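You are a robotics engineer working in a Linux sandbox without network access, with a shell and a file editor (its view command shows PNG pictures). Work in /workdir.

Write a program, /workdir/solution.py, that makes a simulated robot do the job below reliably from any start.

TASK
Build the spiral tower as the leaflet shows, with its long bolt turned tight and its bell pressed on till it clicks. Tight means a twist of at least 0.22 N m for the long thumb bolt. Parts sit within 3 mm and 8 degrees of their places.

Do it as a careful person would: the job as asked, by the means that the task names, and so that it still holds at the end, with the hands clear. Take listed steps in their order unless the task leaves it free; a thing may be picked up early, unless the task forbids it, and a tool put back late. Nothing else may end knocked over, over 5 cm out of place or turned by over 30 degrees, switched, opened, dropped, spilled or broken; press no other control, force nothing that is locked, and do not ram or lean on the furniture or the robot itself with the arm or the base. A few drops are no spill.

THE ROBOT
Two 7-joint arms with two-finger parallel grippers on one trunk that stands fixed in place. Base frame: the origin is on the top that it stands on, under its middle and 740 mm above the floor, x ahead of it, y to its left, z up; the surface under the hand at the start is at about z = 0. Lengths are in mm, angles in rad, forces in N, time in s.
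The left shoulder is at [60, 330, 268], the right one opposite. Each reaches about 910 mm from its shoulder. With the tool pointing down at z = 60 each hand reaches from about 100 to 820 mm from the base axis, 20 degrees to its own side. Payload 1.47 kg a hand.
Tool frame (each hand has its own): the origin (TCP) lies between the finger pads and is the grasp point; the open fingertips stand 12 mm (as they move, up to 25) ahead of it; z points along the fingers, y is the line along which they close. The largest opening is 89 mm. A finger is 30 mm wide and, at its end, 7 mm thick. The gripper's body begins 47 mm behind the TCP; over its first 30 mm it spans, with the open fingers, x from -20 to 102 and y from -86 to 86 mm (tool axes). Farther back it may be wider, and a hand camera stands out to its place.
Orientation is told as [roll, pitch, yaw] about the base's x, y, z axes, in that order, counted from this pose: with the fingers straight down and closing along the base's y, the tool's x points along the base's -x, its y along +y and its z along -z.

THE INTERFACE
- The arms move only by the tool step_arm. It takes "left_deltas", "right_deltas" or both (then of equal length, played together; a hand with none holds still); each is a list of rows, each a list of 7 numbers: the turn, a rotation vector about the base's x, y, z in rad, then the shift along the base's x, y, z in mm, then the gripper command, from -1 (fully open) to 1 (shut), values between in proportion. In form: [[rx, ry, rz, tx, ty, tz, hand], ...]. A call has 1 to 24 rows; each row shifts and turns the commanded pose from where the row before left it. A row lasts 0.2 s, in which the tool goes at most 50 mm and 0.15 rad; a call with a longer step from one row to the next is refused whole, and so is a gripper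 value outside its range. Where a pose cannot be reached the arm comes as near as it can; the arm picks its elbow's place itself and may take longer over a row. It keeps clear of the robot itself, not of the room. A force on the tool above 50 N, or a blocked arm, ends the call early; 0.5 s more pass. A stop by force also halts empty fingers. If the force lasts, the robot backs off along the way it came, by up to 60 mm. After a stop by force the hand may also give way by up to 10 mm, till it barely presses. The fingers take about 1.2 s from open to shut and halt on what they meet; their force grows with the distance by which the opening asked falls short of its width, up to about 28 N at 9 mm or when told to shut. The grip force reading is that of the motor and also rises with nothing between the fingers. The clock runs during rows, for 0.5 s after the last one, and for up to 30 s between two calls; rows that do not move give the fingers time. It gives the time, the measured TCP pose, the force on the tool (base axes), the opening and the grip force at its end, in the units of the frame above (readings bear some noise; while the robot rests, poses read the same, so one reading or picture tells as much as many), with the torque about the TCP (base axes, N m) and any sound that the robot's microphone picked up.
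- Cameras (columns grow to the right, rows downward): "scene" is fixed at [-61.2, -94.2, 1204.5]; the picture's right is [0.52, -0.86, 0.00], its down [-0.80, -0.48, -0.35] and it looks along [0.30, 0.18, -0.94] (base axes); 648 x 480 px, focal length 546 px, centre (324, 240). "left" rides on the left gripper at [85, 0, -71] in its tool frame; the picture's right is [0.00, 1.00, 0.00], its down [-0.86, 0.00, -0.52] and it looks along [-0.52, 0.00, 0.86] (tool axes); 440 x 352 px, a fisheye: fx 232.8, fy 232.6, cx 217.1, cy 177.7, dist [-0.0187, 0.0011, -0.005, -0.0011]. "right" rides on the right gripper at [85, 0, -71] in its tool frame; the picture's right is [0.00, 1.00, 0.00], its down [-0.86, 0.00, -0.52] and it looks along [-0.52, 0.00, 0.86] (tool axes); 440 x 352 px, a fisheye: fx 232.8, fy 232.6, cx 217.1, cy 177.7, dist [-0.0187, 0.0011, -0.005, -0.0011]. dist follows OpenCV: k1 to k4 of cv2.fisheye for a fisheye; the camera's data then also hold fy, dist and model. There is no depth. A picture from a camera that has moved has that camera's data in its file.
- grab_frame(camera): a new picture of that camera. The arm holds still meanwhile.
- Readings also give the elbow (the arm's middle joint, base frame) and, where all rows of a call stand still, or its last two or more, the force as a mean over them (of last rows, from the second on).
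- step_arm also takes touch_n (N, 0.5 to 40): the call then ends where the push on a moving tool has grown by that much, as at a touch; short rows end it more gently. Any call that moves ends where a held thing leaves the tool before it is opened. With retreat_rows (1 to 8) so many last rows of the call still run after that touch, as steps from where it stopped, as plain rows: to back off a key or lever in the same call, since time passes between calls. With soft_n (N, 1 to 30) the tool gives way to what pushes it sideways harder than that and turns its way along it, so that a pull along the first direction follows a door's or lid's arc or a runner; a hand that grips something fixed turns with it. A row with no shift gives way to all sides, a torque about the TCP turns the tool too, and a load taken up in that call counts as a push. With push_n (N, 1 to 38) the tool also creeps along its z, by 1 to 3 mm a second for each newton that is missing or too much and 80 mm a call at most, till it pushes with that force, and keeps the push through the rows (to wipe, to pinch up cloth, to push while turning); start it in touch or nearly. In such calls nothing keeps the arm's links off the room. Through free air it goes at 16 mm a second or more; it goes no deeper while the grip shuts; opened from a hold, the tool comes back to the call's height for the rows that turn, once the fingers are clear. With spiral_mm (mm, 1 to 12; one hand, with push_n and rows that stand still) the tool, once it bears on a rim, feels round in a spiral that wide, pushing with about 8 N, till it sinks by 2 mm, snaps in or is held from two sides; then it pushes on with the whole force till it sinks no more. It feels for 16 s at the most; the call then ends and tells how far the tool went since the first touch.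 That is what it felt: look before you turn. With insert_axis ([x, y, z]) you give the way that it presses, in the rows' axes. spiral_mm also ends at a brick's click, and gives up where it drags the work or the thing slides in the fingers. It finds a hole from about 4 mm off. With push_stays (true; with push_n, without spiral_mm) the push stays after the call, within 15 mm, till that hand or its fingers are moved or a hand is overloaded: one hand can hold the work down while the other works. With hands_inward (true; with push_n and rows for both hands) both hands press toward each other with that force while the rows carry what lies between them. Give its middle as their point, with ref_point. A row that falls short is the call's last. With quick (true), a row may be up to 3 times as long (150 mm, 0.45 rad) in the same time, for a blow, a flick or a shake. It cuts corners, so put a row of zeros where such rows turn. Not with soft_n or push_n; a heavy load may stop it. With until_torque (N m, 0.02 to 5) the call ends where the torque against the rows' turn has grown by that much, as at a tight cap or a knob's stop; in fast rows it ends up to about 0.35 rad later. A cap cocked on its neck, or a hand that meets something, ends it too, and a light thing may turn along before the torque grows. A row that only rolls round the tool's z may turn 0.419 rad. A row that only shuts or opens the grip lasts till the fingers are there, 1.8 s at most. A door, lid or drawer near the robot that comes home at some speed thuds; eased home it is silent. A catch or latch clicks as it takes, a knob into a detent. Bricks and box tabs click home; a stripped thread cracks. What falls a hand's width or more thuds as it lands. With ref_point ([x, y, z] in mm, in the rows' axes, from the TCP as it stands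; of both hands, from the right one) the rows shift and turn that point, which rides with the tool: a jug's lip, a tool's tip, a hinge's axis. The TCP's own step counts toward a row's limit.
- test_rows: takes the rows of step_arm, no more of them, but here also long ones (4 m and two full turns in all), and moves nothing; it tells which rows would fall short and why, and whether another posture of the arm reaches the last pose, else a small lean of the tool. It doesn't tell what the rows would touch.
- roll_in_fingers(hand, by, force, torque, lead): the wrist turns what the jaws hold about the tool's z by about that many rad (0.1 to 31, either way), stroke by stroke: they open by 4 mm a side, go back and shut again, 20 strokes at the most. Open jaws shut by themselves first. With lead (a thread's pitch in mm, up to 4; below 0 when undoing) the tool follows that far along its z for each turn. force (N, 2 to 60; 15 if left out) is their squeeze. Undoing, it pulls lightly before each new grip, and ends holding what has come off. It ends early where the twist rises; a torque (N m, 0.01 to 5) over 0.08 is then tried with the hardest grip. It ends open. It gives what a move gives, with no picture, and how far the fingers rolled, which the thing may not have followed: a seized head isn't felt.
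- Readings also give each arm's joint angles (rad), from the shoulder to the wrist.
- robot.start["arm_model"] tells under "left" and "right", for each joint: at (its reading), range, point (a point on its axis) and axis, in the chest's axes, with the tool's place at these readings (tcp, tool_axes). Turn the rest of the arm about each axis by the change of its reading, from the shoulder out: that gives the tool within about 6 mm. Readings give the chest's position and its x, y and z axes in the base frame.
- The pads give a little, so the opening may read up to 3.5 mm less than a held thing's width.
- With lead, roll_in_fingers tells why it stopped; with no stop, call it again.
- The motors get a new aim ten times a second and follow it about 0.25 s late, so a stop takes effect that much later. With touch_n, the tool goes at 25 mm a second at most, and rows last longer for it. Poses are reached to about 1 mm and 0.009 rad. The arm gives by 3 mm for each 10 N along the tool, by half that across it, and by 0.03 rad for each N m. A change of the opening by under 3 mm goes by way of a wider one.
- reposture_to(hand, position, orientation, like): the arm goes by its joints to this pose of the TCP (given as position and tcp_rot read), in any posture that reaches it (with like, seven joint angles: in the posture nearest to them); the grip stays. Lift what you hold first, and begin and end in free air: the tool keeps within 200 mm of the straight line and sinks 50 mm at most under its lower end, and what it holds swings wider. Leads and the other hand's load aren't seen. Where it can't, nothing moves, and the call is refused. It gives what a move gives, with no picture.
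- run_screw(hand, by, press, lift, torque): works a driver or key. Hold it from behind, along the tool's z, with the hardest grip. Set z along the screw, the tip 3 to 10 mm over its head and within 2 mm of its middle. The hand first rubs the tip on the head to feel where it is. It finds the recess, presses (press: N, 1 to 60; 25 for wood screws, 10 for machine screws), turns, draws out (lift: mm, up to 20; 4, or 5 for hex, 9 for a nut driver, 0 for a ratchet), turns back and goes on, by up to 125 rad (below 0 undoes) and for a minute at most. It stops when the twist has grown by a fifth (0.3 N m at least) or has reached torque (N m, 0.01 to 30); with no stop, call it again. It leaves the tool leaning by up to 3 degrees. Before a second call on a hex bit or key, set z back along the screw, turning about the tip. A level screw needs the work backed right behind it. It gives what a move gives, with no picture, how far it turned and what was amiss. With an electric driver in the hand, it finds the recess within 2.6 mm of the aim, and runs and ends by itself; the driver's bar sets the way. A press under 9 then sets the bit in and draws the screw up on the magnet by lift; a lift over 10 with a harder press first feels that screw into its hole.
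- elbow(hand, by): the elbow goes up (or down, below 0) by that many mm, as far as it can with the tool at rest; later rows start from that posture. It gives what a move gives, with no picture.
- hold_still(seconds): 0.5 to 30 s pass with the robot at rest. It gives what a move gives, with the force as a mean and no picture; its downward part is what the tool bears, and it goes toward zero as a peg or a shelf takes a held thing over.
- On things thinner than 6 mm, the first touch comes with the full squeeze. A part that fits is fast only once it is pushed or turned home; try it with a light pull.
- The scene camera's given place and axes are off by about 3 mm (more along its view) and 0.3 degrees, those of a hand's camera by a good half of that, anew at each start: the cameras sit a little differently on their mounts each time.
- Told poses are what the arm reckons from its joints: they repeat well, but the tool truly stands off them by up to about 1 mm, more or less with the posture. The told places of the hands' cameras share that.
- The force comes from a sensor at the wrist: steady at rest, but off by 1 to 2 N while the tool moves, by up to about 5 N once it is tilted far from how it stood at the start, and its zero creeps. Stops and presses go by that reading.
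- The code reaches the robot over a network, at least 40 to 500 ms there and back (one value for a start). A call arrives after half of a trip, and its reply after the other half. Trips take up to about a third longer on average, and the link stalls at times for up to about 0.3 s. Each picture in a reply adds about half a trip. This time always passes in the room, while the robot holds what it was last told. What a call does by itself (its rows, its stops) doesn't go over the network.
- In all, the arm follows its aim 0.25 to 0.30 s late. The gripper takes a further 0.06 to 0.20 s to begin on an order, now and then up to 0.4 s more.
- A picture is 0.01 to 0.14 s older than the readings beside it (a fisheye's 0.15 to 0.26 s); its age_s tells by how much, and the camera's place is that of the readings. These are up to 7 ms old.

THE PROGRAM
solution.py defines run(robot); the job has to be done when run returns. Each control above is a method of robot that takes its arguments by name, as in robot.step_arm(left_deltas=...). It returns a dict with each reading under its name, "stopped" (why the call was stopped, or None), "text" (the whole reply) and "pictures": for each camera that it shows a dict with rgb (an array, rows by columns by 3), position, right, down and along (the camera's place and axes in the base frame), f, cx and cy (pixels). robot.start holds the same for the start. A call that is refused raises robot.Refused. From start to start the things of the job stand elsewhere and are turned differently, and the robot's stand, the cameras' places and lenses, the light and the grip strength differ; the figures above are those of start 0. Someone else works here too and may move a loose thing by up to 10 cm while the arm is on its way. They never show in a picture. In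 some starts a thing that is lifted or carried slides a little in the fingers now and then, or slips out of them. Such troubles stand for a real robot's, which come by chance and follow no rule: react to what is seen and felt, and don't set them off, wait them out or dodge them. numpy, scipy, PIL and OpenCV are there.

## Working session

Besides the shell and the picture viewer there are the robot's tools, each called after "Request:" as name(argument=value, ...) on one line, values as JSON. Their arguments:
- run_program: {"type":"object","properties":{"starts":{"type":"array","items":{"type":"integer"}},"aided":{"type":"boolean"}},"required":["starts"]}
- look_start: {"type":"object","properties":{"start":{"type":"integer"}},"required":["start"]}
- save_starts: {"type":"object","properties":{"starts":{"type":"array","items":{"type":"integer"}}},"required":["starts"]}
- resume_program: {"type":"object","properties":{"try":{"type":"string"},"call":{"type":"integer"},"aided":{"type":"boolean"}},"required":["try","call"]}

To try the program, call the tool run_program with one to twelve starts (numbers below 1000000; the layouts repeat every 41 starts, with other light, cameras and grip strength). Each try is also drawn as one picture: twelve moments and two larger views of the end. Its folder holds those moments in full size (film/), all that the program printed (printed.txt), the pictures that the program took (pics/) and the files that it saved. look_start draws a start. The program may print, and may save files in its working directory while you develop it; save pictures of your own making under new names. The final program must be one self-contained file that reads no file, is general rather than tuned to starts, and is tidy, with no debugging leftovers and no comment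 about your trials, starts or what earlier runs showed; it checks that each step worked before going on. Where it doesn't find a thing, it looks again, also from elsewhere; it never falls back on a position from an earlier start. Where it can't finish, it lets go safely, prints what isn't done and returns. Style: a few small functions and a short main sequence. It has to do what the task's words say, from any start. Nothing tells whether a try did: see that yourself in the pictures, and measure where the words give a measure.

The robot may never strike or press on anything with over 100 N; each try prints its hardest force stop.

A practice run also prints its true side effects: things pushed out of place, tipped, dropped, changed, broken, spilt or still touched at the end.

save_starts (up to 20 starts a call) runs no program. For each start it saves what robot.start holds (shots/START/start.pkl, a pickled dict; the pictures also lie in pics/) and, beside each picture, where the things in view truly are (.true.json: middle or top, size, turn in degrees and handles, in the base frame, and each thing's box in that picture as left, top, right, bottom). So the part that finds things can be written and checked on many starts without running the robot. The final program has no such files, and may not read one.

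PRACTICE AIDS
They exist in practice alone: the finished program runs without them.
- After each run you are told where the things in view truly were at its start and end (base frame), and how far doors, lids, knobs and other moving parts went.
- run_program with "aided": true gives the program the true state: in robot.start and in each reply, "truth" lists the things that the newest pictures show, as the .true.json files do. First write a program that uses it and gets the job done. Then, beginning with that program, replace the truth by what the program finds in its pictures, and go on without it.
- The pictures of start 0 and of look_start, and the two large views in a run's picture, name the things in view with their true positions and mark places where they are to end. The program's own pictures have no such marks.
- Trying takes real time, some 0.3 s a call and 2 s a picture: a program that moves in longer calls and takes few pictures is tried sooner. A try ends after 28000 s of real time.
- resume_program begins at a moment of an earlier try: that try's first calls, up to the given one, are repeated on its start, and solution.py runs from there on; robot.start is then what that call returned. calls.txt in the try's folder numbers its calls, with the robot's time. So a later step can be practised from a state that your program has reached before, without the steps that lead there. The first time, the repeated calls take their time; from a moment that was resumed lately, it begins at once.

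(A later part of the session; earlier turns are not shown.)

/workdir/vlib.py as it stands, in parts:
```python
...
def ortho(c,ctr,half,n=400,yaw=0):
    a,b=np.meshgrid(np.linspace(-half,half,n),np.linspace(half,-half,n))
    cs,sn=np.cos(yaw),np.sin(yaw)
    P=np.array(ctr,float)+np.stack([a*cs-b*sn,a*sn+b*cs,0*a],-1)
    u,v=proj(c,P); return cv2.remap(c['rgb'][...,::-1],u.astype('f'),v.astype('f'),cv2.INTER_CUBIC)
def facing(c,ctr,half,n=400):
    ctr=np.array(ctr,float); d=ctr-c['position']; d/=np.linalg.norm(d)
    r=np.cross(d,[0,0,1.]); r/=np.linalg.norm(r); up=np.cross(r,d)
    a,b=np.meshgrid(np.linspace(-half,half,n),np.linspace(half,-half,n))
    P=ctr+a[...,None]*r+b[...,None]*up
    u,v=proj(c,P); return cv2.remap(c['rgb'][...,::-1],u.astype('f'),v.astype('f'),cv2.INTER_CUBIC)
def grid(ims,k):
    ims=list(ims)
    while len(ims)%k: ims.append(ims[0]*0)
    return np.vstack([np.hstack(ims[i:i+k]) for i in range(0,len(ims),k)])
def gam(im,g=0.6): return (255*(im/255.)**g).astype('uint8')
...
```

```bash
cd /workdir; cat dims.py vlib.py explore.py
```

```text
exec(open('src/a_shapes.py').read()); exec(open('src/c_vision.py').read())
import pickle, vlib
np.set_printoptions(precision=2,suppress=True,linewidth=170)
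def hexb(af,bore,z0,z1,x=0,y=0):
    R=af/2/np.cos(PI/6); ang=PI/2+np.arange(24)*PI/12
    ro=af/2/np.cos((np.arange(24)%4)*PI/12-PI/6)
    return loft([[(x+r*np.cos(a),y+r*np.sin(a),z) for r,z in [(bore,z0),(o,z0),(o,z1),(bore,z1)]] for a,o in zip(ang,ro)],True)
def board(l,w,r,h):
    pts=[(sx*(l/2-r)+r*np.cos(a),sy*(w/2-r)+r*np.sin(a)) for k,(sx,sy) in enumerate([(1,1),(-1,1),(-1,-1),(1,-1)]) for a in k*PI/2+np.linspace(0,PI/2,5)]
    return loft([[(x,y,z) for x,y in pts] for z in (0,h)])
def helix(prof,drop,n=18):
    return loft([[(r*np.cos(a),r*np.sin(a),z+drop*(1-t)) for r,z in prof] for t in np.linspace(0,1,n+1) for a in [PI/2+PI*t]])
def U(a,b,t,f,hi,ho): return [(a,0),(b,0),(b,ho),(b-t,ho),(b-t,f),(a+t,f),(a+t,hi),(a,hi)]
def rect(a,b,z0,z1): return [(a,z0),(b,z0),(b,z1),(a,z1)]
M={}
M['base']=(dict(l=224,w=156,r=8,hx=-40,hy=13,af=22,hh=4.5,hb=3.2,rx=-9,ry=-32,rl=9.7,rw=4.7,rh=4.5,cx=60,cy=-32,cr=9.5,ci=4.8,ch=6),
 lambda d:[board(d['l'],d['w'],d['r'],22),hexb(d['af'],d['hb'],22,22+d['hh'],d['hx'],d['hy']),box(d['rx']-d['rl'],d['rx']+d['rl'],d['ry']-d['rw'],d['ry']+d['rw'],22,22+d['rh']),ring(d['ci'],d['cr'],22,22+d['ch'],x=d['cx'],y=d['cy'])])
M['ramp']=(dict(hr=18,hh=12,af=22,xh=4.5,b=4.5,a=34.5,o=55.5,t=2.5,f=2,hi=10.3,ho=10.3,drop=12,sw=4.2,s1=11.9,s2=11.9),
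 lambda d:[ring(10.5,d['hr'],0,d['hh']),hexb(d['af'],d['b'],d['hh'],d['hh']+d['xh']),helix(rect(d['a'],d['a']+d['t'],0,d['hi']),d['drop']),helix(rect(d['o']-d['t'],d['o'],0,d['ho']),d['drop']),helix(rect(d['a']+1,d['o']-1,0.3,d['f']),d['drop']),
   apply(pose(yaw=PI*5/6),box(16,35,-d['sw'],d['sw'],d['s1']-4,d['s1'])),apply(pose(yaw=PI*7/6),box(16,35,-d['sw'],d['sw'],d['s2']-4,d['s2']))])
M['cup']=(dict(o=34.3,t=3,h=15,f=2,f2=3,b=9.5),lambda d:[lathe([(d['b'],0),(d['o'],0),(d['o'],d['h']),(d['o']-d['t'],d['h']),(d['o']-d['t'],d['f2']),(d['b'],d['f'])],48)])
M['post']=(dict(r0=4.5,h0=11,r1=7,h1=35,r2=2.8,h2=43),lambda d:[lathe([(0,0),(d['r0'],0),(d['r0'],d['h0']),(d['r1'],d['h0']),(d['r1'],d['h1']),(d['r2'],d['h1']),(d['r2'],d['h2']),(0,d['h2'])])])
M['bracket']=(dict(r=17.3,h=22,b=3.7,w=7,L=45,ro=14,ri=9.5,t=4),lambda d:[ring(d['b'],d['r'],0,d['h']),apply(pose(yaw=PI*2/3),box(15,33,-d['w'],d['w'],d['h']-d['t'],d['h'])),apply(pose(yaw=PI*2/3),ring(d['ri'],d['ro'],d['h']-d['t'],d['h'],x=d['L']))])
def slope(x0,x1,y0,y1,z0,z1,dz): return loft([[(x,y0,z0+k),(x,y1,z0+k),(x,y1,z1+k),(x,y0,z1+k)] for x,k in((x0,0),(x1,dz))])
M['chute']=(dict(l=32.3,w=10.5,t=2.3,z0=24,z1=34,f=2.5,dz=-6,x0=-15,x1=15,fw=10),lambda d:[slope(-d['l'],d['l'],-d['w'],d['t']-d['w'],d['z0'],d['z1'],d['dz']),slope(-d['l'],d['l'],d['w']-d['t'],d['w'],d['z0'],d['z1'],d['dz']),slope(-d['l'],d['l'],1-d['w'],d['w']-1,d['z0']+.2,d['z0']+d['f'],d['dz']),box(d['x0'],d['x1'],-d['fw'],d['fw'],0,21)])
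def bary(shape,idx):
    """each edge point as a blend of two triangle corners (flat index), so that it can follow changed sizes"""
    V=shape.tris.reshape(-1,3); A=V; B=np.roll(shape.tris,1,1).reshape(-1,3); d=B-A; out=[]
    for p in shape.points[idx]:
        t=np.clip(np.sum((p-A)*d,1)/np.sum(d*d,1),0,1); e=norm(A+t[:,None]*d-p); k=e.argmin(); out.append((k,t[k]))
    return np.array([o[0] for o in out]),np.array([o[1] for o in out])[:,None]
def tris_of(solids):
    t=np.concatenate(solids); return t[norm(np.cross(t[:,1]-t[:,0],t[:,2]-t[:,0]))>1e-6]
def draw(v,sh,T,ctr,half,n=420,g=0.7):
    c=dict(v.lens); c.update(position=v.frame[:3,3],right=v.frame[:3,0],down=v.frame[:3,1],along=v.frame[:3,2])
    im=vlib.gam(vlib.facing(c,ctr,half,n),g).copy()
    d=ctr-c['position']; D=norm(d); d=d/D; r=np.cross(d,UP); r/=norm(r); up=np.cross(r,d)
    P=apply(T,sh.points[v.edges(sh,T)])-c['position']; P=P*(D/(P@d))[:,None]
    for a,b in zip(P@r,P@up): cv2.circle(im,(int(((a/half+1)/2*(n-1))*16),int(((1-b/half)/2*(n-1))*16)),12,(255,0,255),-1,cv2.LINE_AA,4)
    return im
def solve(name,T,pics,mount,free_cam,sd=1.0,reaches=(8,8,6,4,3,3,2,2,2,2),freez=0.01):
    d0,build=M[name]; d=dict(d0); keys=list(d); T0=T.copy(); mtot=np.zeros(6)
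    for it,reach in enumerate(reaches):
        sh=Shape(*build(d)); n=12+len(keys); H=np.zeros((n,n)); b=np.zeros(n); res=[]
        dt=[(tris_of(build({**d,k:d[k]+0.01}))-sh.tris)/0.01 for k in keys]
        for pic in pics:
            v=View(pic,mount); idx=v.edges(sh,T); P=apply(T,sh.points[idx])
            s,gap,w=v.equations(P,sh.tangents[idx]@T[:3,:3].T,reach); k,t=bary(sh,idx)
            Jd=np.stack([np.sum(s*((x.reshape(-1,3)[k]*(1-t)+np.roll(x,1,1).reshape(-1,3)[k]*t)@T[:3,:3].T),1) for x in dt],1)
            Rc=v.frame[:3,:3]
            J=np.c_[s,np.cross(P-T[:3,3],s),-s@Rc,-np.cross(P-v.frame[:3,3],s)@Rc,Jd]
            H+=J.T@(J*w[:,None]); b+=J.T@(w*gap); res.append((np.sqrt(np.sum(w*gap**2)/w.sum()),w.mean()))
        sig=np.r_[20,20,freez,1e-5,1e-5,.2,np.array([3,3,3,.005,.005,.005])*(1 if free_cam else 1e-4),np.full(len(keys),sd if reach<=4 else 1e-4)]
        off=np.r_[twist_between(T0,T),mtot,[d[k]-d0[k] for k in keys]]
        x=np.linalg.solve(H+np.diag(1/sig**2),b-off/sig**2)
        T=nudged(T,x[:6]); mount=mount@nudged(np.eye(4),x[6:12]); mtot+=x[6:12]
        for k,e in zip(keys,x[12:]): d[k]+=e
    print(name,T[:3,3],round(np.degrees(heading(T)),2),'cam',mtot[:3],np.degrees(mtot[3:]),np.array(res).T.tolist().__class__(np.round(np.array(res).mean(0),2)))
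    print({k:round(float(x),2) for k,x in d.items()})
    return T,mount,Shape(*build(d))
if __name__=='__main__':
    o=pickle.load(open('runs/005_start2/views.pkl','rb')); G=lambda n:[c for m,c,t in o if m==n]
    r=np.radians; ims=[]
    def show(n,T,m,sh,ctr,half,k=(0,2)):
        for i in k: ims.append(draw(View(G(n)[i],m),sh,T,apply(T,ctr),half,330))
    T,mR,sh=solve('base',pose(343,-33,0,r(88)),G('base'),np.eye(4),True,reaches=(10,10,8,8,6,6,4,3,3,2,2,2)); show('base',T,mR,sh,[5,-10,30],70)
    T,mL,sh=solve('ramp',pose(256,426,4,r(-3))@pose(18.75),G('rampW'),np.eye(4),True,reaches=(8,8,6,6,5,4,3,3,2,2,2)); show('rampW',T,mL,sh,[-18,0,10],60)
    T,_,sh=solve('ramp',pose(345,280,4,r(-6))@pose(18.75),G('rampG'),mL,True); show('rampG',T,_,sh,[-18,0,10],60)
    for n,T,c,h in [('cup',pose(420,-543),[0,0,8],40),('post',pose(448,-464),[0,0,22],25),('bracket',pose(477,-284,4,r(-147))@pose(9.4,-17.7),[-9,17,11],45),('chute',pose(384,-205,4,r(102)),[0,0,17],40)]:
        T,_,sh=solve(n,T,G(n),mR,False,reaches=(5,5,4,3,3,2,2,2,2)); show(n,T,mR,sh,c,h)
    cv2.imwrite('tmp/a.png',vlib.grid(ims,4))
import pickle,numpy as np,cv2,glob
def proj(c,P):
    d=P-c['position']; x=d@c['right'];y=d@c['down'];z=d@c['along']
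    r=np.hypot(x,y); th=np.arctan2(r,z); k=c['dist']; t2=th*th
    td=th*(1+t2*(k[0]+t2*(k[1]+t2*(k[2]+t2*k[3]))))
    s=td/np.maximum(r,1e-9)
    return c['cx']+c['f']*x*s, c['cy']+c['fy']*y*s
def ortho(c,ctr,half,n=400,yaw=0):
    a,b=np.meshgrid(np.linspace(-half,half,n),np.linspace(half,-half,n))
    cs,sn=np.cos(yaw),np.sin(yaw)
    P=np.array(ctr,float)+np.stack([a*cs-b*sn,a*sn+b*cs,0*a],-1)
    u,v=proj(c,P); return cv2.remap(c['rgb'][...,::-1],u.astype('f'),v.astype('f'),cv2.INTER_CUBIC)
def facing(c,ctr,half,n=400):
    ctr=np.array(ctr,float); d=ctr-c['position']; d/=np.linalg.norm(d)
    r=np.cross(d,[0,0,1.]); r/=np.linalg.norm(r); up=np.cross(r,d)
    a,b=np.meshgrid(np.linspace(-half,half,n),np.linspace(half,-half,n))
    P=ctr+a[...,None]*r+b[...,None]*up
    u,v=proj(c,P); return cv2.remap(c['rgb'][...,::-1],u.astype('f'),v.astype('f'),cv2.INTER_CUBIC)
def grid(ims,k):
    ims=list(ims)
    while len(ims)%k: ims.append(ims[0]*0)
    return np.vstack([np.hstack(ims[i:i+k]) for i in range(0,len(ims),k)])
def gam(im,g=0.6): return (255*(im/255.)**g).astype('uint8')
def ray(c,u,v):
    x=(u-c['cx'])/c['f']; y=(v-c['cy'])/c['fy']; td=np.hypot(x,y); th=td; k=c['dist']
    for _ in range(6):
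        t2=th*th; th=td/(1+t2*(k[0]+t2*(k[1]+t2*(k[2]+t2*k[3]))))
    s=np.sin(th)/np.maximum(td,1e-9)
    return np.multiply.outer(x*s,c['right'])+np.multiply.outer(y*s,c['down'])+np.multiply.outer(np.cos(th),c['along'])
def onz(c,u,v,z):
    d=ray(c,u,v); return c['position']+d*((z-c['position'][2])/d[...,2])[...,None]
def run(robot):
    L=Arm(robot,'left'); A=Arm(robot,'right')
    out=[]; log=open('log.txt','w'); t0=time.time()
    def look(a,cam,yaw):
        R=rpy([0,0.54,yaw])
        r=travel(a,np.array(cam)-R@np.array([85,0,-71]),yaw,0.54); a.step([[0]*6+[-1]])
        out.append((a.side,a.shot(),a.p,a.R)); print(a.side,a.p,a.q,r['time_s'],time.time()-t0,file=log)
    look(L,[380,440,340],-np.pi/2)
    for y in (-520,-280,-40): look(A,[380,y,340],np.pi/2)
    travel(A,[380,-400,230],np.pi)
    for y in (220,0): look(L,[380,y,340],-np.pi/2)
    pickle.dump(out,open('survey.pkl','wb'))
    if abs(robot.start['left_position'][0]-460.5)<.2:
        travel(L,[380,400,230],np.pi)
        travel(A,[400,-330,150],np.pi/2)
        try:
            r=A.read(robot.reposture_to(hand='right',position=[400,-330,150],orientation=[0,0,np.pi/2],like=[-0.25,0.3,0.35,1.85,2.85,-0.95,-1.4]))
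            print(r['text'],file=log)
            for p,y in (([260,-330,100],2.2),([180,-330,100],2.2),([165,-330,75],2.2),([180,-330,100],2.2),([250,-450,100],1.6),([120,-450,100],1.0),([300,-330,100],2.0),([300,-100,100],2.2),([400,0,180],2.4),([400,-330,150],1.57)):
                print(robot.test_rows(right_deltas=[[0,0,y-yaw_of(A.R),*(p-A.p),-1]])['text'],file=log)
                r=A.go(p,rpy([0,0,y])); print(p,A.p,r['right_tcp_rot'],A.q,r['right_elbow'],r['time_s'],file=log)
            for d in ([.5,0,0],[.5,0,0],[.3,0,0],[-.3,0,0],[-.3,0,0],[-.5,0,0],[0,.3,0],[0,.3,0],[0,-.3,0],[0,-.3,0],[0,0,0],[0,0,-.5],[0,0,-.5]):
                r=A.step([[0,0,0,*d,-1]]); print(d,A.p,r['right_tcp_rot'],file=log)
        except robot.Refused as e: print(e,file=log)
    print('end',t0,time.time(),file=log); log.close()
```

View /workdir/start0/pics/000_scene.png

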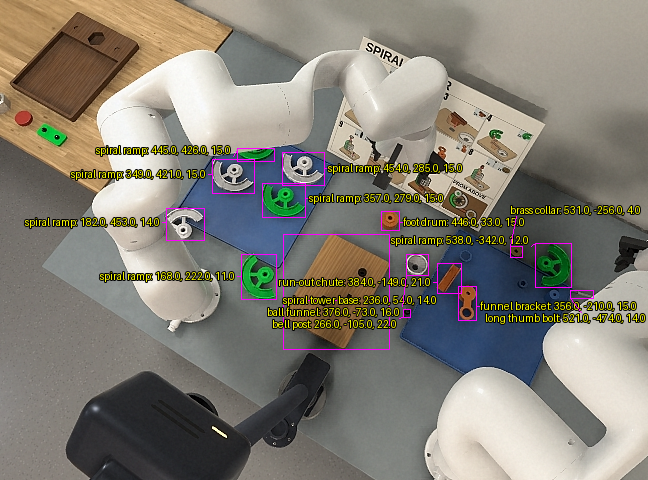

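View /workdir/tmp/lf0.png

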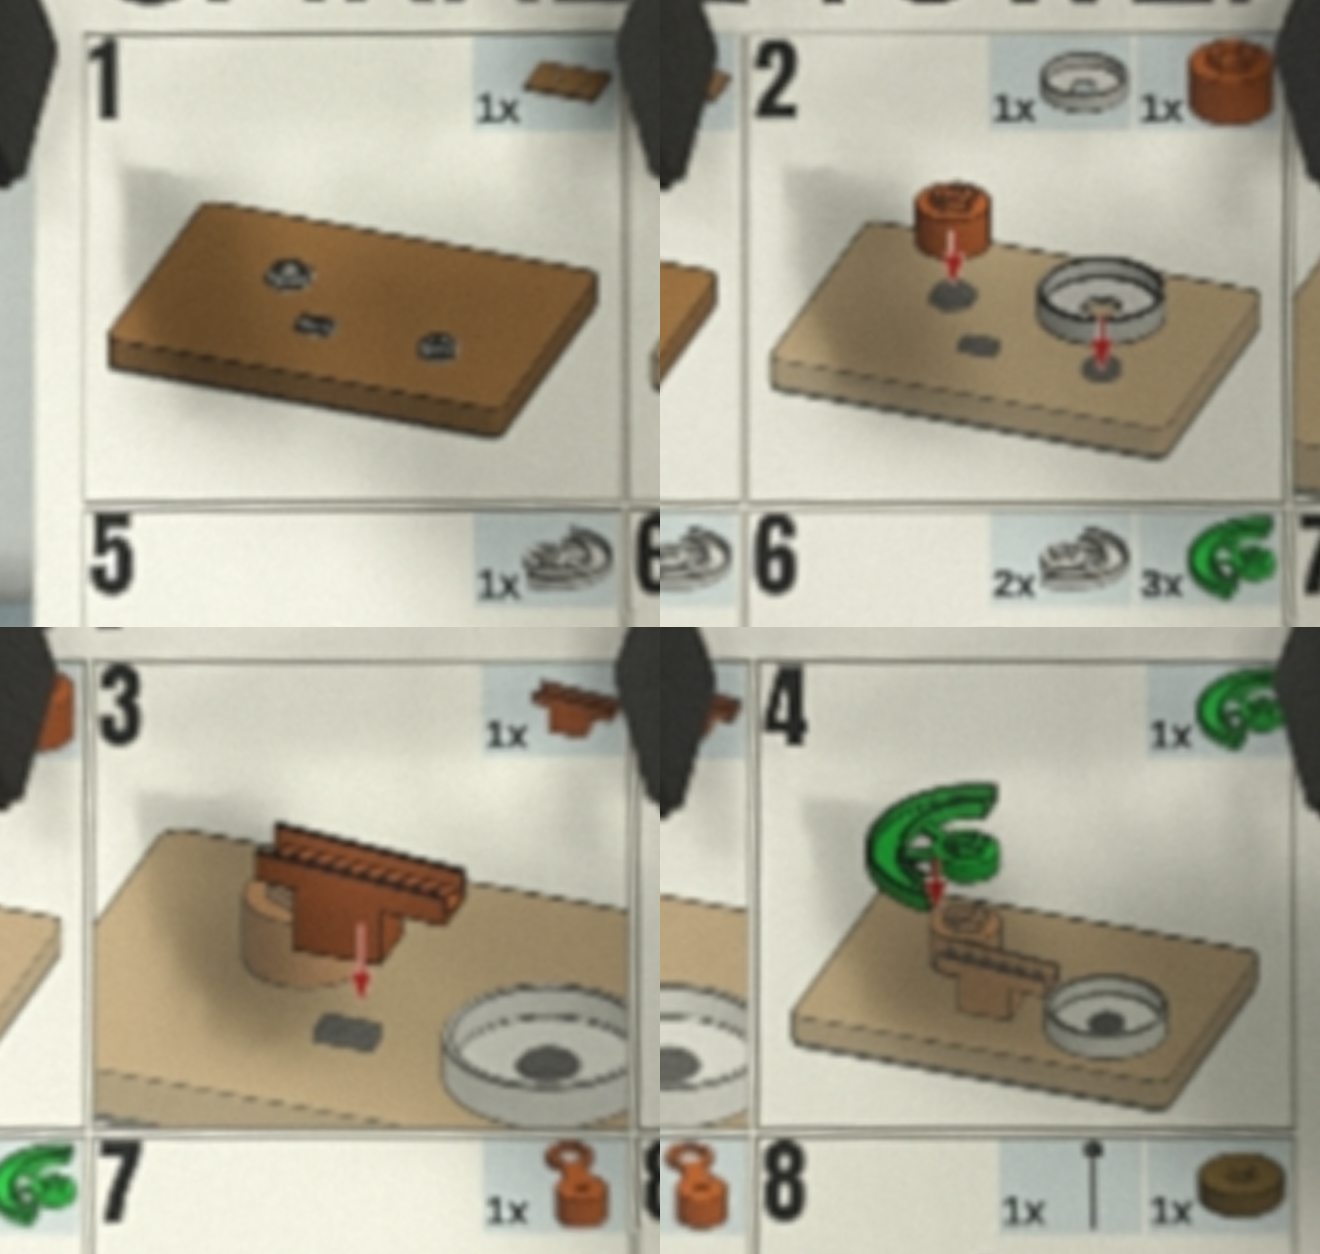

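View /workdir/tmp/lf1.png

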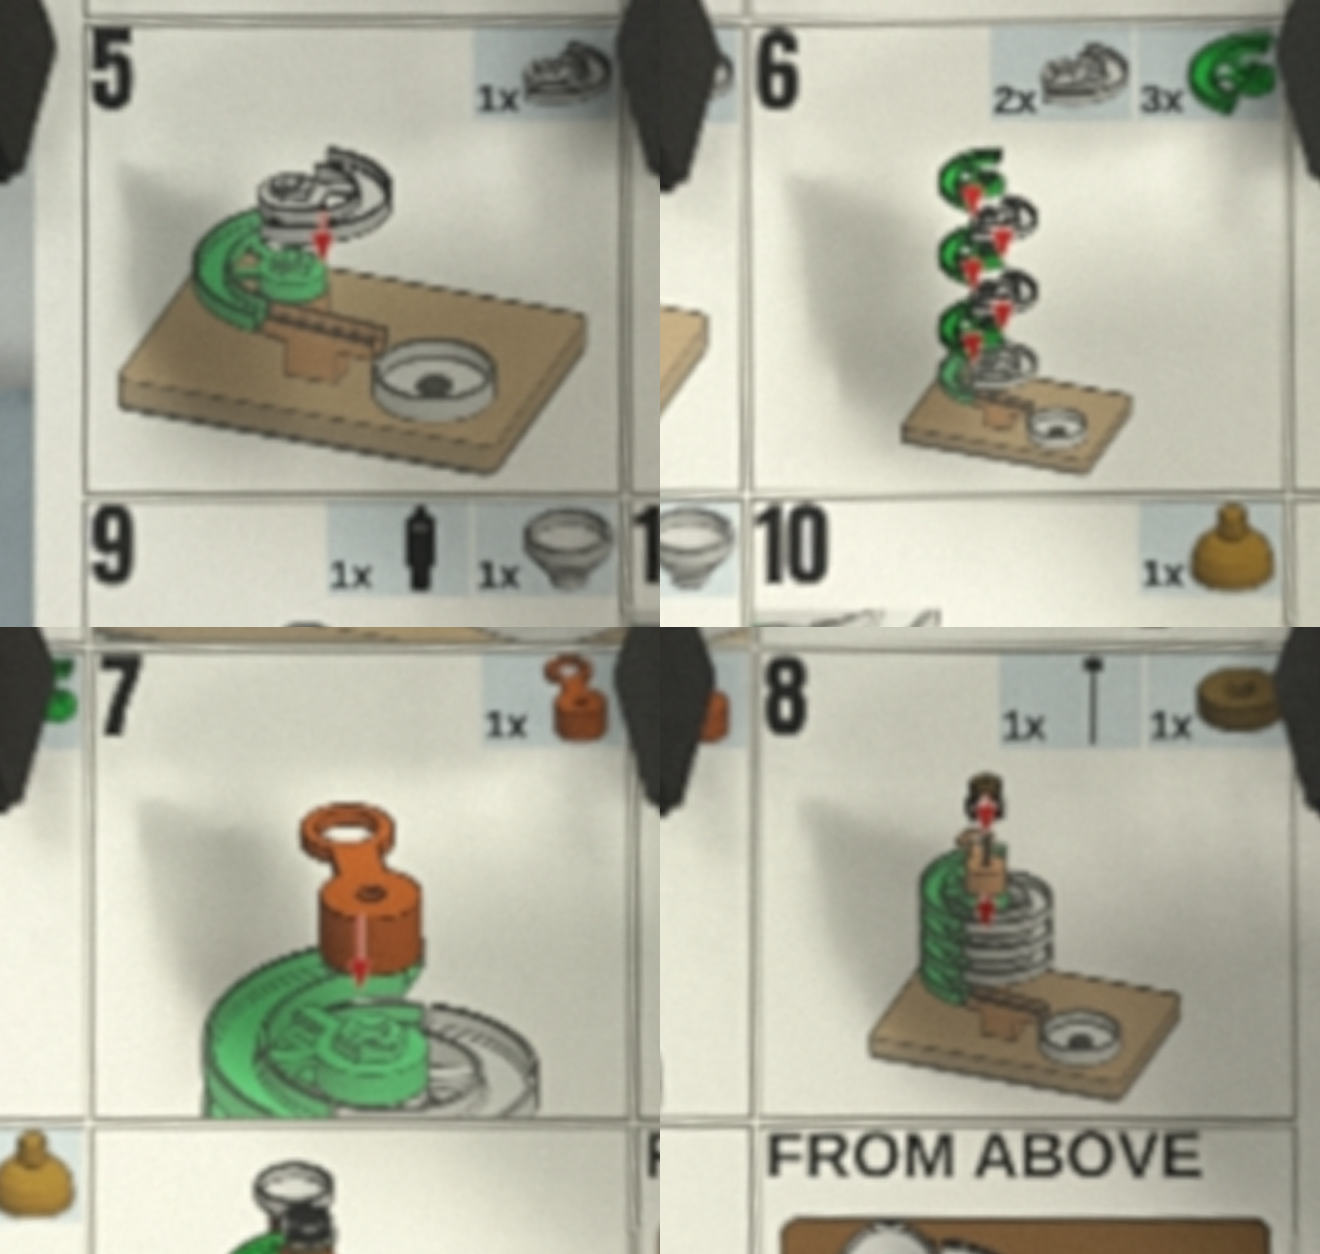

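View /workdir/tmp/lf2.png

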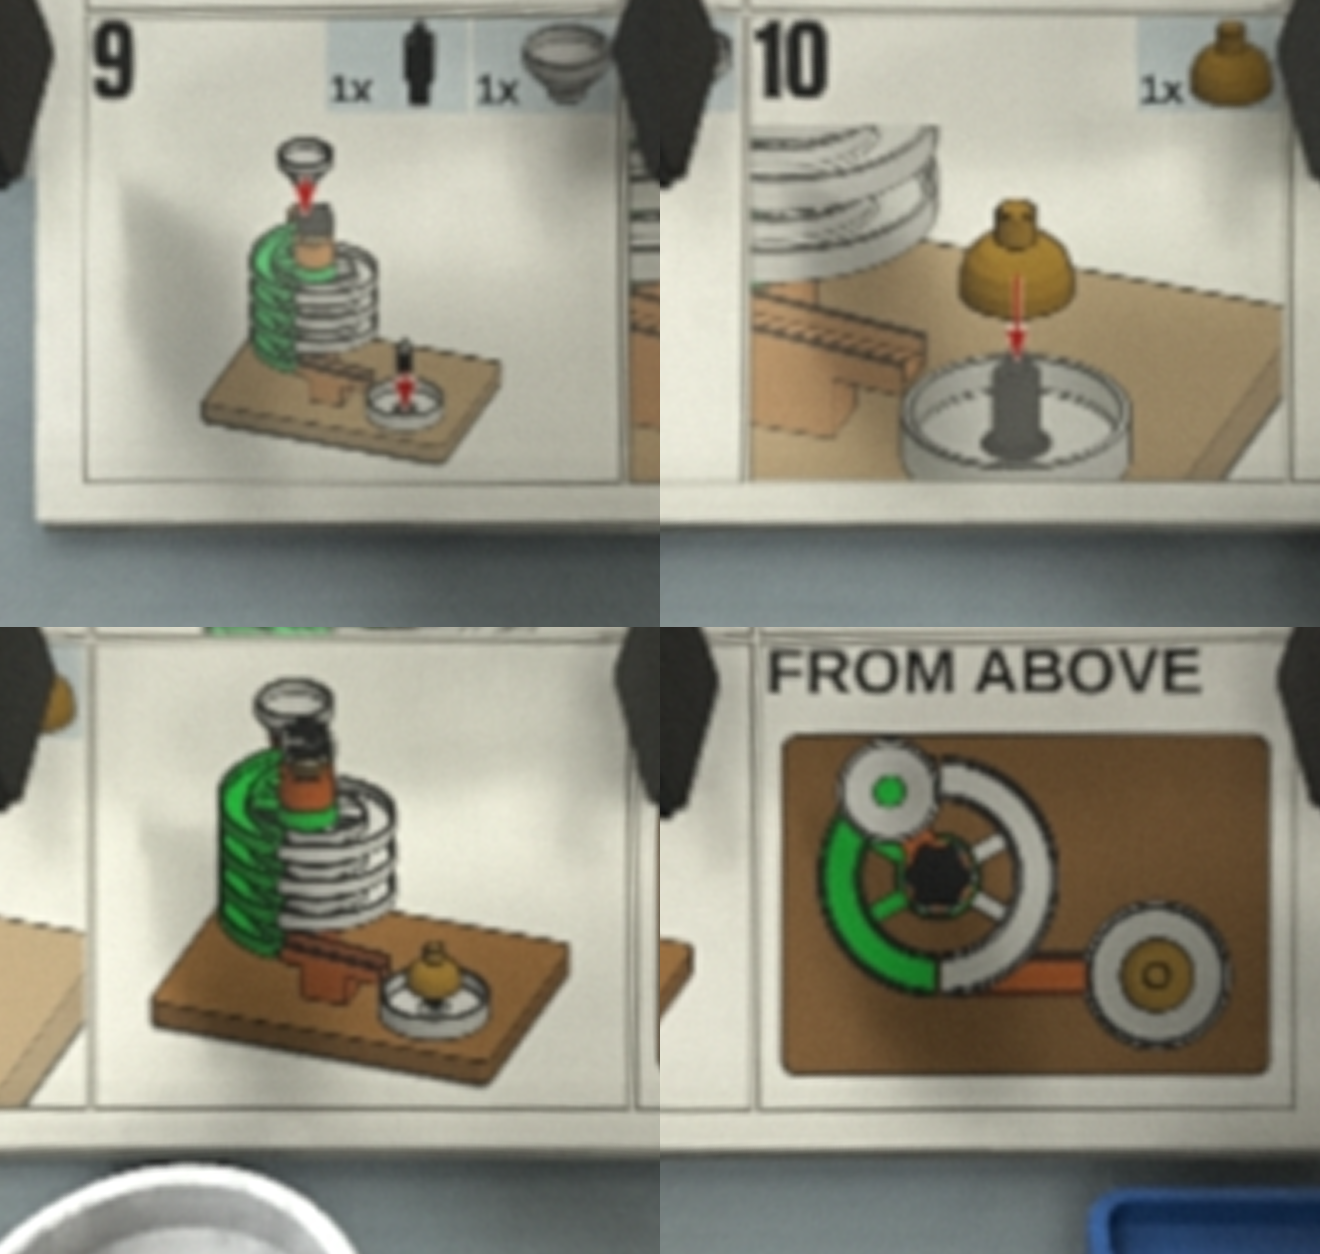

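```bash
cd /workdir; python -c "
import pickle
t=pickle.load(open('truth.pkl','rb'))
for s in (0,2):
  for x in t[s]: print(s,x)
"; ls shots/0 shots/0/pics; python -c "
import pickle
S=pickle.load(open('/workdir/shots/0/start.pkl','rb')); print(S.keys()); print(S['arm_model'])"
```

```text
0 {'name': 'spiral tower base', 'centre': [236.0, 54.0, 14.0], 'size': [224.0, 156.0, 28.0], 'yaw': 2.0, 'tilt': 0, 'foot_top_z': [0.0, 28.0], 'box': [361, -45, 463, 99]}
0 {'name': 'foot drum', 'centre': [446.0, 33.0, 15.0], 'size': [39.0, 40.0, 30.0], 'yaw': 114.0, 'tilt': 0, 'foot_top_z': [0.0, 30.0], 'box': [415, 110, 435, 134]}
0 {'name': 'catch cup', 'centre': [177.0, -363.0, 8.0], 'size': [69.0, 69.0, 15.0], 'yaw': -159.0, 'tilt': 0, 'foot_top_z': [0.0, 15.0], 'box': [236, -73, 293, -33]}
0 {'name': 'run-out chute', 'centre': [384.0, -149.0, 21.0], 'size': [65.0, 21.0, 34.0], 'yaw': 174.0, 'tilt': 0, 'foot_top_z': [4.0, 38.0], 'box': [360, 55, 397, 103]}
0 {'name': 'spiral ramp', 'centre': [168.0, 222.0, 11.0], 'size': [73.0, 111.0, 22.0], 'yaw': -31.0, 'tilt': 0, 'foot_top_z': [0.0, 22.0]}
0 {'name': 'spiral ramp', 'centre': [349.0, 421.0, 15.0], 'size': [73.0, 111.0, 22.0], 'yaw': -1.0, 'tilt': 0, 'foot_top_z': [4.0, 26.0]}
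0 {'name': 'spiral ramp', 'centre': [538.0, -342.0, 12.0], 'size': [73.0, 111.0, 22.0], 'yaw': 100.0, 'tilt': 2, 'foot_top_z': [-1.0, 25.0], 'box': [246, 120, 288, 178]}
0 {'name': 'spiral ramp', 'centre': [454.0, 285.0, 15.0], 'size': [73.0, 111.0, 22.0], 'yaw': 1.0, 'tilt': 0, 'foot_top_z': [4.0, 26.0], 'box': [453, 119, 471, 151]}
0 {'name': 'spiral ramp', 'centre': [445.0, 426.0, 15.0], 'size': [73.0, 111.0, 22.0], 'yaw': 4.0, 'tilt': 0, 'foot_top_z': [4.0, 26.0]}
0 {'name': 'spiral ramp', 'centre': [182.0, 453.0, 14.0], 'size': [73.0, 111.0, 22.0], 'yaw': -115.0, 'tilt': 4, 'foot_top_z': [0.0, 27.0]}
0 {'name': 'spiral ramp', 'centre': [357.0, 279.0, 15.0], 'size': [73.0, 111.0, 22.0], 'yaw': 0.0, 'tilt': 0, 'foot_top_z': [4.0, 26.0], 'box': [461, 100, 465, 109]}
0 {'name': 'funnel bracket', 'centre': [356.0, -210.0, 15.0], 'size': [55.0, 72.0, 22.0], 'yaw': 82.0, 'tilt': 0, 'foot_top_z': [4.0, 26.0], 'box': [334, 30, 367, 81]}
0 {'name': 'brass collar', 'centre': [531.0, -256.0, 4.0], 'size': [27.0, 27.0, 8.0], 'yaw': -66.0, 'tilt': 0, 'foot_top_z': [0.0, 8.0], 'box': [305, 140, 319, 156]}
0 {'name': 'ball funnel', 'centre': [376.0, -73.0, 16.0], 'size': [49.0, 47.0, 32.0], 'yaw': 91.0, 'tilt': 0, 'foot_top_z': [0.0, 32.0], 'box': [392, 66, 420, 100]}
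0 {'name': 'bell post', 'centre': [266.0, -105.0, 22.0], 'size': [14.0, 14.0, 43.0], 'yaw': 102.0, 'tilt': 0, 'foot_top_z': [0.0, 43.0], 'box': [386, 14, 411, 36]}
0 {'name': 'long thumb bolt', 'centre': [521.0, -474.0, 14.0], 'size': [34.0, 29.0, 158.0], 'yaw': 12.0, 'tilt': 89, 'foot_top_z': [-2.0, 30.0], 'box': [143, 131, 237, 161]}
2 {'name': 'spiral tower base', 'centre': [343.0, -33.0, 14.0], 'size': [224.0, 156.0, 28.0], 'yaw': 88.0, 'tilt': 0, 'foot_top_z': [0.0, 28.0], 'box': [305, 10, 440, 132]}
2 {'name': 'foot drum', 'centre': [177.0, -74.0, 15.0], 'size': [39.0, 40.0, 30.0], 'yaw': 125.0, 'tilt': 0, 'foot_top_z': [0.0, 30.0], 'box': [342, -35, 388, 6]}
2 {'name': 'catch cup', 'centre': [420.0, -543.0, 8.0], 'size': [69.0, 69.0, 15.0], 'yaw': -110.0, 'tilt': 0, 'foot_top_z': [0.0, 15.0], 'box': [69, 87, 110, 132]}
2 {'name': 'run-out chute', 'centre': [384.0, -205.0, 21.0], 'size': [65.0, 21.0, 34.0], 'yaw': 102.0, 'tilt': 0, 'foot_top_z': [4.0, 38.0], 'box': [272, 72, 318, 100]}
2 {'name': 'spiral ramp', 'centre': [170.0, 35.0, 11.0], 'size': [73.0, 111.0, 22.0], 'yaw': 81.0, 'tilt': 0, 'foot_top_z': [0.0, 22.0], 'box': [363, -41, 448, 55]}
2 {'name': 'spiral ramp', 'centre': [381.0, 422.0, 15.0], 'size': [73.0, 111.0, 22.0], 'yaw': 101.0, 'tilt': 0, 'foot_top_z': [4.0, 26.0], 'box': [464, 122, 470, 143]}
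2 {'name': 'spiral ramp', 'centre': [184.0, -196.0, 14.0], 'size': [73.0, 111.0, 22.0], 'yaw': -167.0, 'tilt': 4, 'foot_top_z': [-2.0, 29.0], 'box': [259, -56, 346, 0]}
2 {'name': 'spiral ramp', 'centre': [442.0, 275.0, 15.0], 'size': [73.0, 111.0, 22.0], 'yaw': -5.0, 'tilt': 0, 'foot_top_z': [4.0, 26.0], 'box': [433, 122, 460, 156]}
2 {'name': 'spiral ramp', 'centre': [522.0, 477.0, 14.0], 'size': [73.0, 111.0, 22.0], 'yaw': 26.0, 'tilt': 5, 'foot_top_z': [-2.0, 30.0], 'box': [455, 156, 472, 180]}
2 {'name': 'spiral ramp', 'centre': [256.0, 426.0, 15.0], 'size': [73.0, 111.0, 22.0], 'yaw': -3.0, 'tilt': 0, 'foot_top_z': [4.0, 26.0]}
2 {'name': 'spiral ramp', 'centre': [345.0, 280.0, 15.0], 'size': [73.0, 111.0, 22.0], 'yaw': -6.0, 'tilt': 0, 'foot_top_z': [4.0, 26.0], 'box': [440, 82, 468, 126]}
2 {'name': 'funnel bracket', 'centre': [477.0, -284.0, 15.0], 'size': [55.0, 72.0, 22.0], 'yaw': -147.0, 'tilt': 0, 'foot_top_z': [4.0, 26.0], 'box': [224, 114, 259, 161]}
2 {'name': 'brass collar', 'centre': [564.0, -289.0, 4.0], 'size': [27.0, 27.0, 8.0], 'yaw': -98.0, 'tilt': 0, 'foot_top_z': [0.0, 8.0], 'box': [228, 174, 242, 187]}
2 {'name': 'ball funnel', 'centre': [475.0, -31.0, 16.0], 'size': [49.0, 47.0, 32.0], 'yaw': -141.0, 'tilt': 0, 'foot_top_z': [0.0, 32.0], 'box': [360, 132, 384, 158]}
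2 {'name': 'bell post', 'centre': [448.0, -464.0, 22.0], 'size': [14.0, 14.0, 43.0], 'yaw': 72.0, 'tilt': 0, 'foot_top_z': [0.0, 43.0], 'box': [121, 117, 135, 131]}
2 {'name': 'long thumb bolt', 'centre': [307.0, -503.0, 11.0], 'size': [34.0, 29.0, 158.0], 'yaw': 168.0, 'tilt': 84, 'foot_top_z': [-12.0, 35.0], 'box': [58, 22, 153, 72]}
shots/0:
pics
start.pkl

shots/0/pics:
000_left.json
000_left.png
000_left.true.json
000_right.json
000_right.png
000_right.true.json
000_scene.json
000_scene.png
000_scene.true.json
dict_keys(['stopped', 'text', 'time_s', 'left_position', 'left_tcp_rot', 'left_contact_force', 'left_wrist_torque', 'left_gripper_width', 'left_gripper_force', 'left_joint angles', 'left_elbow', 'right_position', 'right_tcp_rot', 'right_contact_force', 'right_wrist_torque', 'right_gripper_width', 'right_gripper_force', 'right_joint angles', 'right_elbow', 'chest position', 'chest axes', 'pictures', 'arm_model'])
{'left': {'at': [0.51068, 0.05201, 0.10664, 1.90311, -0.00506, 1.18508, -2.52165], 'range': [[-3.05433, 3.05433], [-2.02458, 2.05949], [-3.05433, 3.05433], [-0.05236, 3.15905], [-3.05433, 3.05433], [-1.65806, 3.10669], [-3.05433, 3.05433]], 'point': [[60.0, 330.0, 0.0], [60.0, 330.0, 0.0], [73.3, 322.5, 292.6], [116.1, 292.2, 289.9], [398.5, 91.4, 233.4], [398.5, 91.4, 233.4], [460.5, 47.1, 136.6]], 'axis': [[0.0, 0.0, -1.0], [0.4888, 0.8724, 0.0], [-0.0454, 0.0254, -0.9986], [0.5787, 0.8155, -0.0055], [-0.7549, 0.5382, 0.3747], [0.5803, 0.8144, -0.0008], [-0.0008, 0.0016, 1.0]], 'slides': [False, False, False, False, False, False, False], 'tcp': [460.6, 46.9, -13.2], 'tool_axes': [[-1.0, -0.0008, -0.0008], [-0.0008, 1.0, -0.0016], [0.0008, -0.0016, -1.0]]}, 'right': {'at': [-1.1507, -0.33475, 0.78051, 2.06193, 0.24068, 1.32924, 2.68397], 'range': [[-3.05433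, 3.05433], [-2.02458, 2.05949], [-3.05433, 3.05433], [-0.05236, 3.15905], [-3.05433, 3.05433], [-1.65806, 3.10669], [-3.05433, 3.05433]], 'point': [[60.0, -330.0, 0.0], [60.0, -330.0, 0.0], [20.7, -242.1, 276.8], [68.8, -259.2, 289.0], [391.5, -397.5, 280.1], [391.5, -397.5, 280.1], [459.7, -431.0, 183.0]], 'axis': [[0.0, 0.0, 1.0], [0.913, 0.4079, 0.0], [-0.134, 0.3, 0.9445], [0.3777, 0.8966, -0.2312], [0.8711, -0.4287, -0.2396], [0.4416, 0.8972, 0.0002], [-0.0002, 0.0003, -1.0]], 'slides': [False, False, False, False, False, False, False], 'tcp': [459.6, -430.9, 33.2], 'tool_axes': [[-1.0, -0.0002, 0.0002], [-0.0002, 1.0, 0.0003], [-0.0002, 0.0003, -1.0]]}}
```

```bash
cd /workdir; python -c "
import pickle,numpy as np
np.set_printoptions(precision=1,suppress=True,linewidth=170)
o=pickle.load(open('runs/006_start2/views.pkl','rb'))
for i,(n,c,p,R,w) in enumerate(o): print(i,n,p,R[:,2].round(2).tolist(),w,c['position'])
o=pickle.load(open('runs/005_start2/views.pkl','rb'))
print([(i,n) for i,(n,c,t) in enumerate(o)])
"
```

```text
0 collar_own [ 563.5 -288.8  119.8] [0.0, -0.01, -1.0] 26.2 [ 599.4 -365.6  191.9]
1 collar [ 380.  -100.3  302.2] [0.0, 0.0, -1.0] 26.2 [380.5   4.8 299.7]
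2 collar [ 379.8 -100.1  302.6] [0.0, 0.0, -1.0] 26.2 [380.5   4.8 299.7]
3 collar [ 380.3 -126.4  296.8] [-0.0, 0.95, -0.32] 26.2 [380.5   4.8 299.7]
4 chute_own [ 384.1 -204.8  120.1] [-0.0, 0.0, -1.0] 20.9 [ 401.3 -288.3  191.4]
5 chute [380.4 -98.8 308.2] [-0.0, -0.0, -1.0] 0.0 [380.5   4.7 299.7]
6 chute [379.7 -99.6 308.3] [-0.0, -0.01, -1.0] 0.0 [380.5   4.8 299.7]
7 chute [ 380.5 -131.4  300.2] [-0.0, 0.95, -0.31] 0.0 [380.5   4.8 299.7]
8 bell_own [ 315.8 -187.3  120.1] [-0.0, 0.0, -1.0] 12.2 [ 400.9 -187.6  191.3]
9 bell [380.4 -99.9 313.5] [0.0, 0.0, -1.0] 12.2 [380.5   4.8 299.7]
10 bell [379.8 -99.8 312.5] [0.0, -0.0, -1.0] 12.2 [380.5   4.8 299.7]
11 bell [ 379.6 -135.2  300. ] [-0.0, 0.95, -0.32] 12.2 [380.5   4.7 299.7]
12 bracket_own [ 459.8 -274.3  119.7] [0.0, 0.0, -1.0] 33.8 [ 535.3 -312.4  191.2]
13 bracket [381.  -99.8 304.7] [-0.0, -0.0, -1.0] 33.8 [380.5   4.8 299.7]
14 bracket [ 379.6 -100.   303.1] [-0.0, -0.0, -1.0] 33.8 [380.5   4.7 299.7]
15 bracket [ 380.2 -128.   297.3] [0.0, 0.95, -0.32] 33.8 [380.5   4.8 299.7]
16 cup_own [ 419.7 -543.   119.9] [-0.0, 0.0, -1.0] 67.6 [ 504.9 -543.1  190.9]
17 cup [ 379.6 -100.2  296.8] [0.0, -0.0, -1.0] 67.6 [380.5   4.9 299.7]
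18 cup [ 380.1 -100.2  296.7] [-0.0, -0.0, -1.0] 67.6 [380.5   4.8 299.7]
19 cup [ 380.5 -121.3  295.5] [0.0, 0.95, -0.31] 67.6 [380.5   4.7 299.7]
20 post_own [ 448.6 -463.6  119.6] [0.0, 0.0, -1.0] 13.7 [ 521.7 -506.3  191.2]
21 post [380.8 -99.3 310.8] [0.0, 0.0, -1.0] 13.7 [380.5   4.8 299.7]
22 post [ 380.4 -100.   311.4] [-0.0, 0.0, -1.0] 13.7 [380.5   4.8 299.7]
23 post [ 380.  -133.8  299.9] [-0.0, 0.95, -0.32] 13.7 [380.5   4.8 299.7]
24 drum_own [177.4 -74.5 119.6] [-0.01, 0.0, -1.0] 39.5 [263.  -74.4 190.6]
25 drum [378.9 -99.5 304.1] [0.0, 0.0, -1.0] 39.5 [380.5   4.8 299.7]
26 drum [ 380.6 -100.4  304. ] [0.0, 0.0, -1.0] 39.5 [380.5   4.8 299.7]
27 drum [ 381.1 -127.3  296.7] [-0.0, 0.95, -0.31] 39.5 [380.5   4.8 299.7]
28 ramp_own [ 201.4 -213.3  140.5] [0.04, 0.02, -1.0] 0.0 [ 283.1 -214.1  215.4]
29 ramp [379.5 -99.4 300.6] [0.0, 0.0, -1.0] 0.0 [380.1   3.3 299.9]
30 ramp [ 379.9 -100.   299.7] [0.0, -0.0, -1.0] 0.0 [380.    3.3 299.9]
31 ramp [ 380.1 -124.9  295.6] [-0.0, 0.95, -0.32] 0.0 [380.    3.3 299.9]
32 funnelT [474.4 -31.6 109.6] [0.0, 0.0, -1.0] 88.9 [548.2 -73.9 181.2]
33 funnelT [475.6 -30.1 109.9] [0.01, -0.01, -1.0] 88.9 [544.1  19.7 181.6]
34 funnelT [474.2 -32.  109.7] [-0.0, -0.0, -1.0] 88.9 [456.4  51.6 180.9]
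[(0, 'rampW'), (1, 'rampW'), (2, 'rampW'), (3, 'rampW'), (4, 'rampW'), (5, 'rampG'), (6, 'rampG'), (7, 'rampG'), (8, 'rampG'), (9, 'rampG'), (10, 'bolt'), (11, 'bolt'), (12, 'bolt'), (13, 'bolt'), (14, 'bolt'), (15, 'cup'), (16, 'cup'), (17, 'cup'), (18, 'cup'), (19, 'cup'), (20, 'post'), (21, 'post'), (22, 'post'), (23, 'post'), (24, 'post'), (25, 'bracket'), (26, 'bracket'), (27, 'bracket'), (28, 'bracket'), (29, 'bracket'), (30, 'chute'), (31, 'chute'), (32, 'chute'), (33, 'chute'), (34, 'chute'), (35, 'base'), (36, 'base'), (37, 'base'), (38, 'base'), (39, 'base')]
```

```bash
cd /workdir; cat > tmp/v1.py <<'E'
import sys; sys.path.insert(0,'.')
from vlib import *
o=pickle.load(open('runs/006_start2/views.pkl','rb')); o5=pickle.load(open('runs/005_start2/views.pkl','rb'))
def ruled(im,half,step=10):
    im=gam(im,.55).copy(); n=im.shape[0]
    for v in np.arange(-(half//step)*step,half+1,step):
        k=int(round((v/half+1)/2*(n-1)))
        for u in np.arange(-(half//step)*step,half+1,step):
            j=int(round((u/half+1)/2*(n-1))); cv2.circle(im,(k,j),1 if (u or v) else 2,(255,0,255),-1)
    return im
ims=[]
for i,dz in ((9,-30),(25,-25),(13,-20),(21,-30)):
    n,c,p,R,w=o[i]; ims.append(ruled(facing(c,p+[0,0,dz],35,350),35))
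for i,d in ((11,35),(27,30),(15,25),(3,22)):
    n,c,p,R,w=o[i]; ims.append(ruled(facing(c,p+R[:,2]*d,35,350),35))
for i in (32,33): ims.append(ruled(facing(o[i][1],[475,-31,16],35,350),35))
for i in (10,12): ims.append(ruled(ortho(o5[i][1],[307,-503,10],90,350),90))
cv2.imwrite('tmp/a.png',grid(ims,4))
E
python tmp/v1.py
```

```text
(no output)
```

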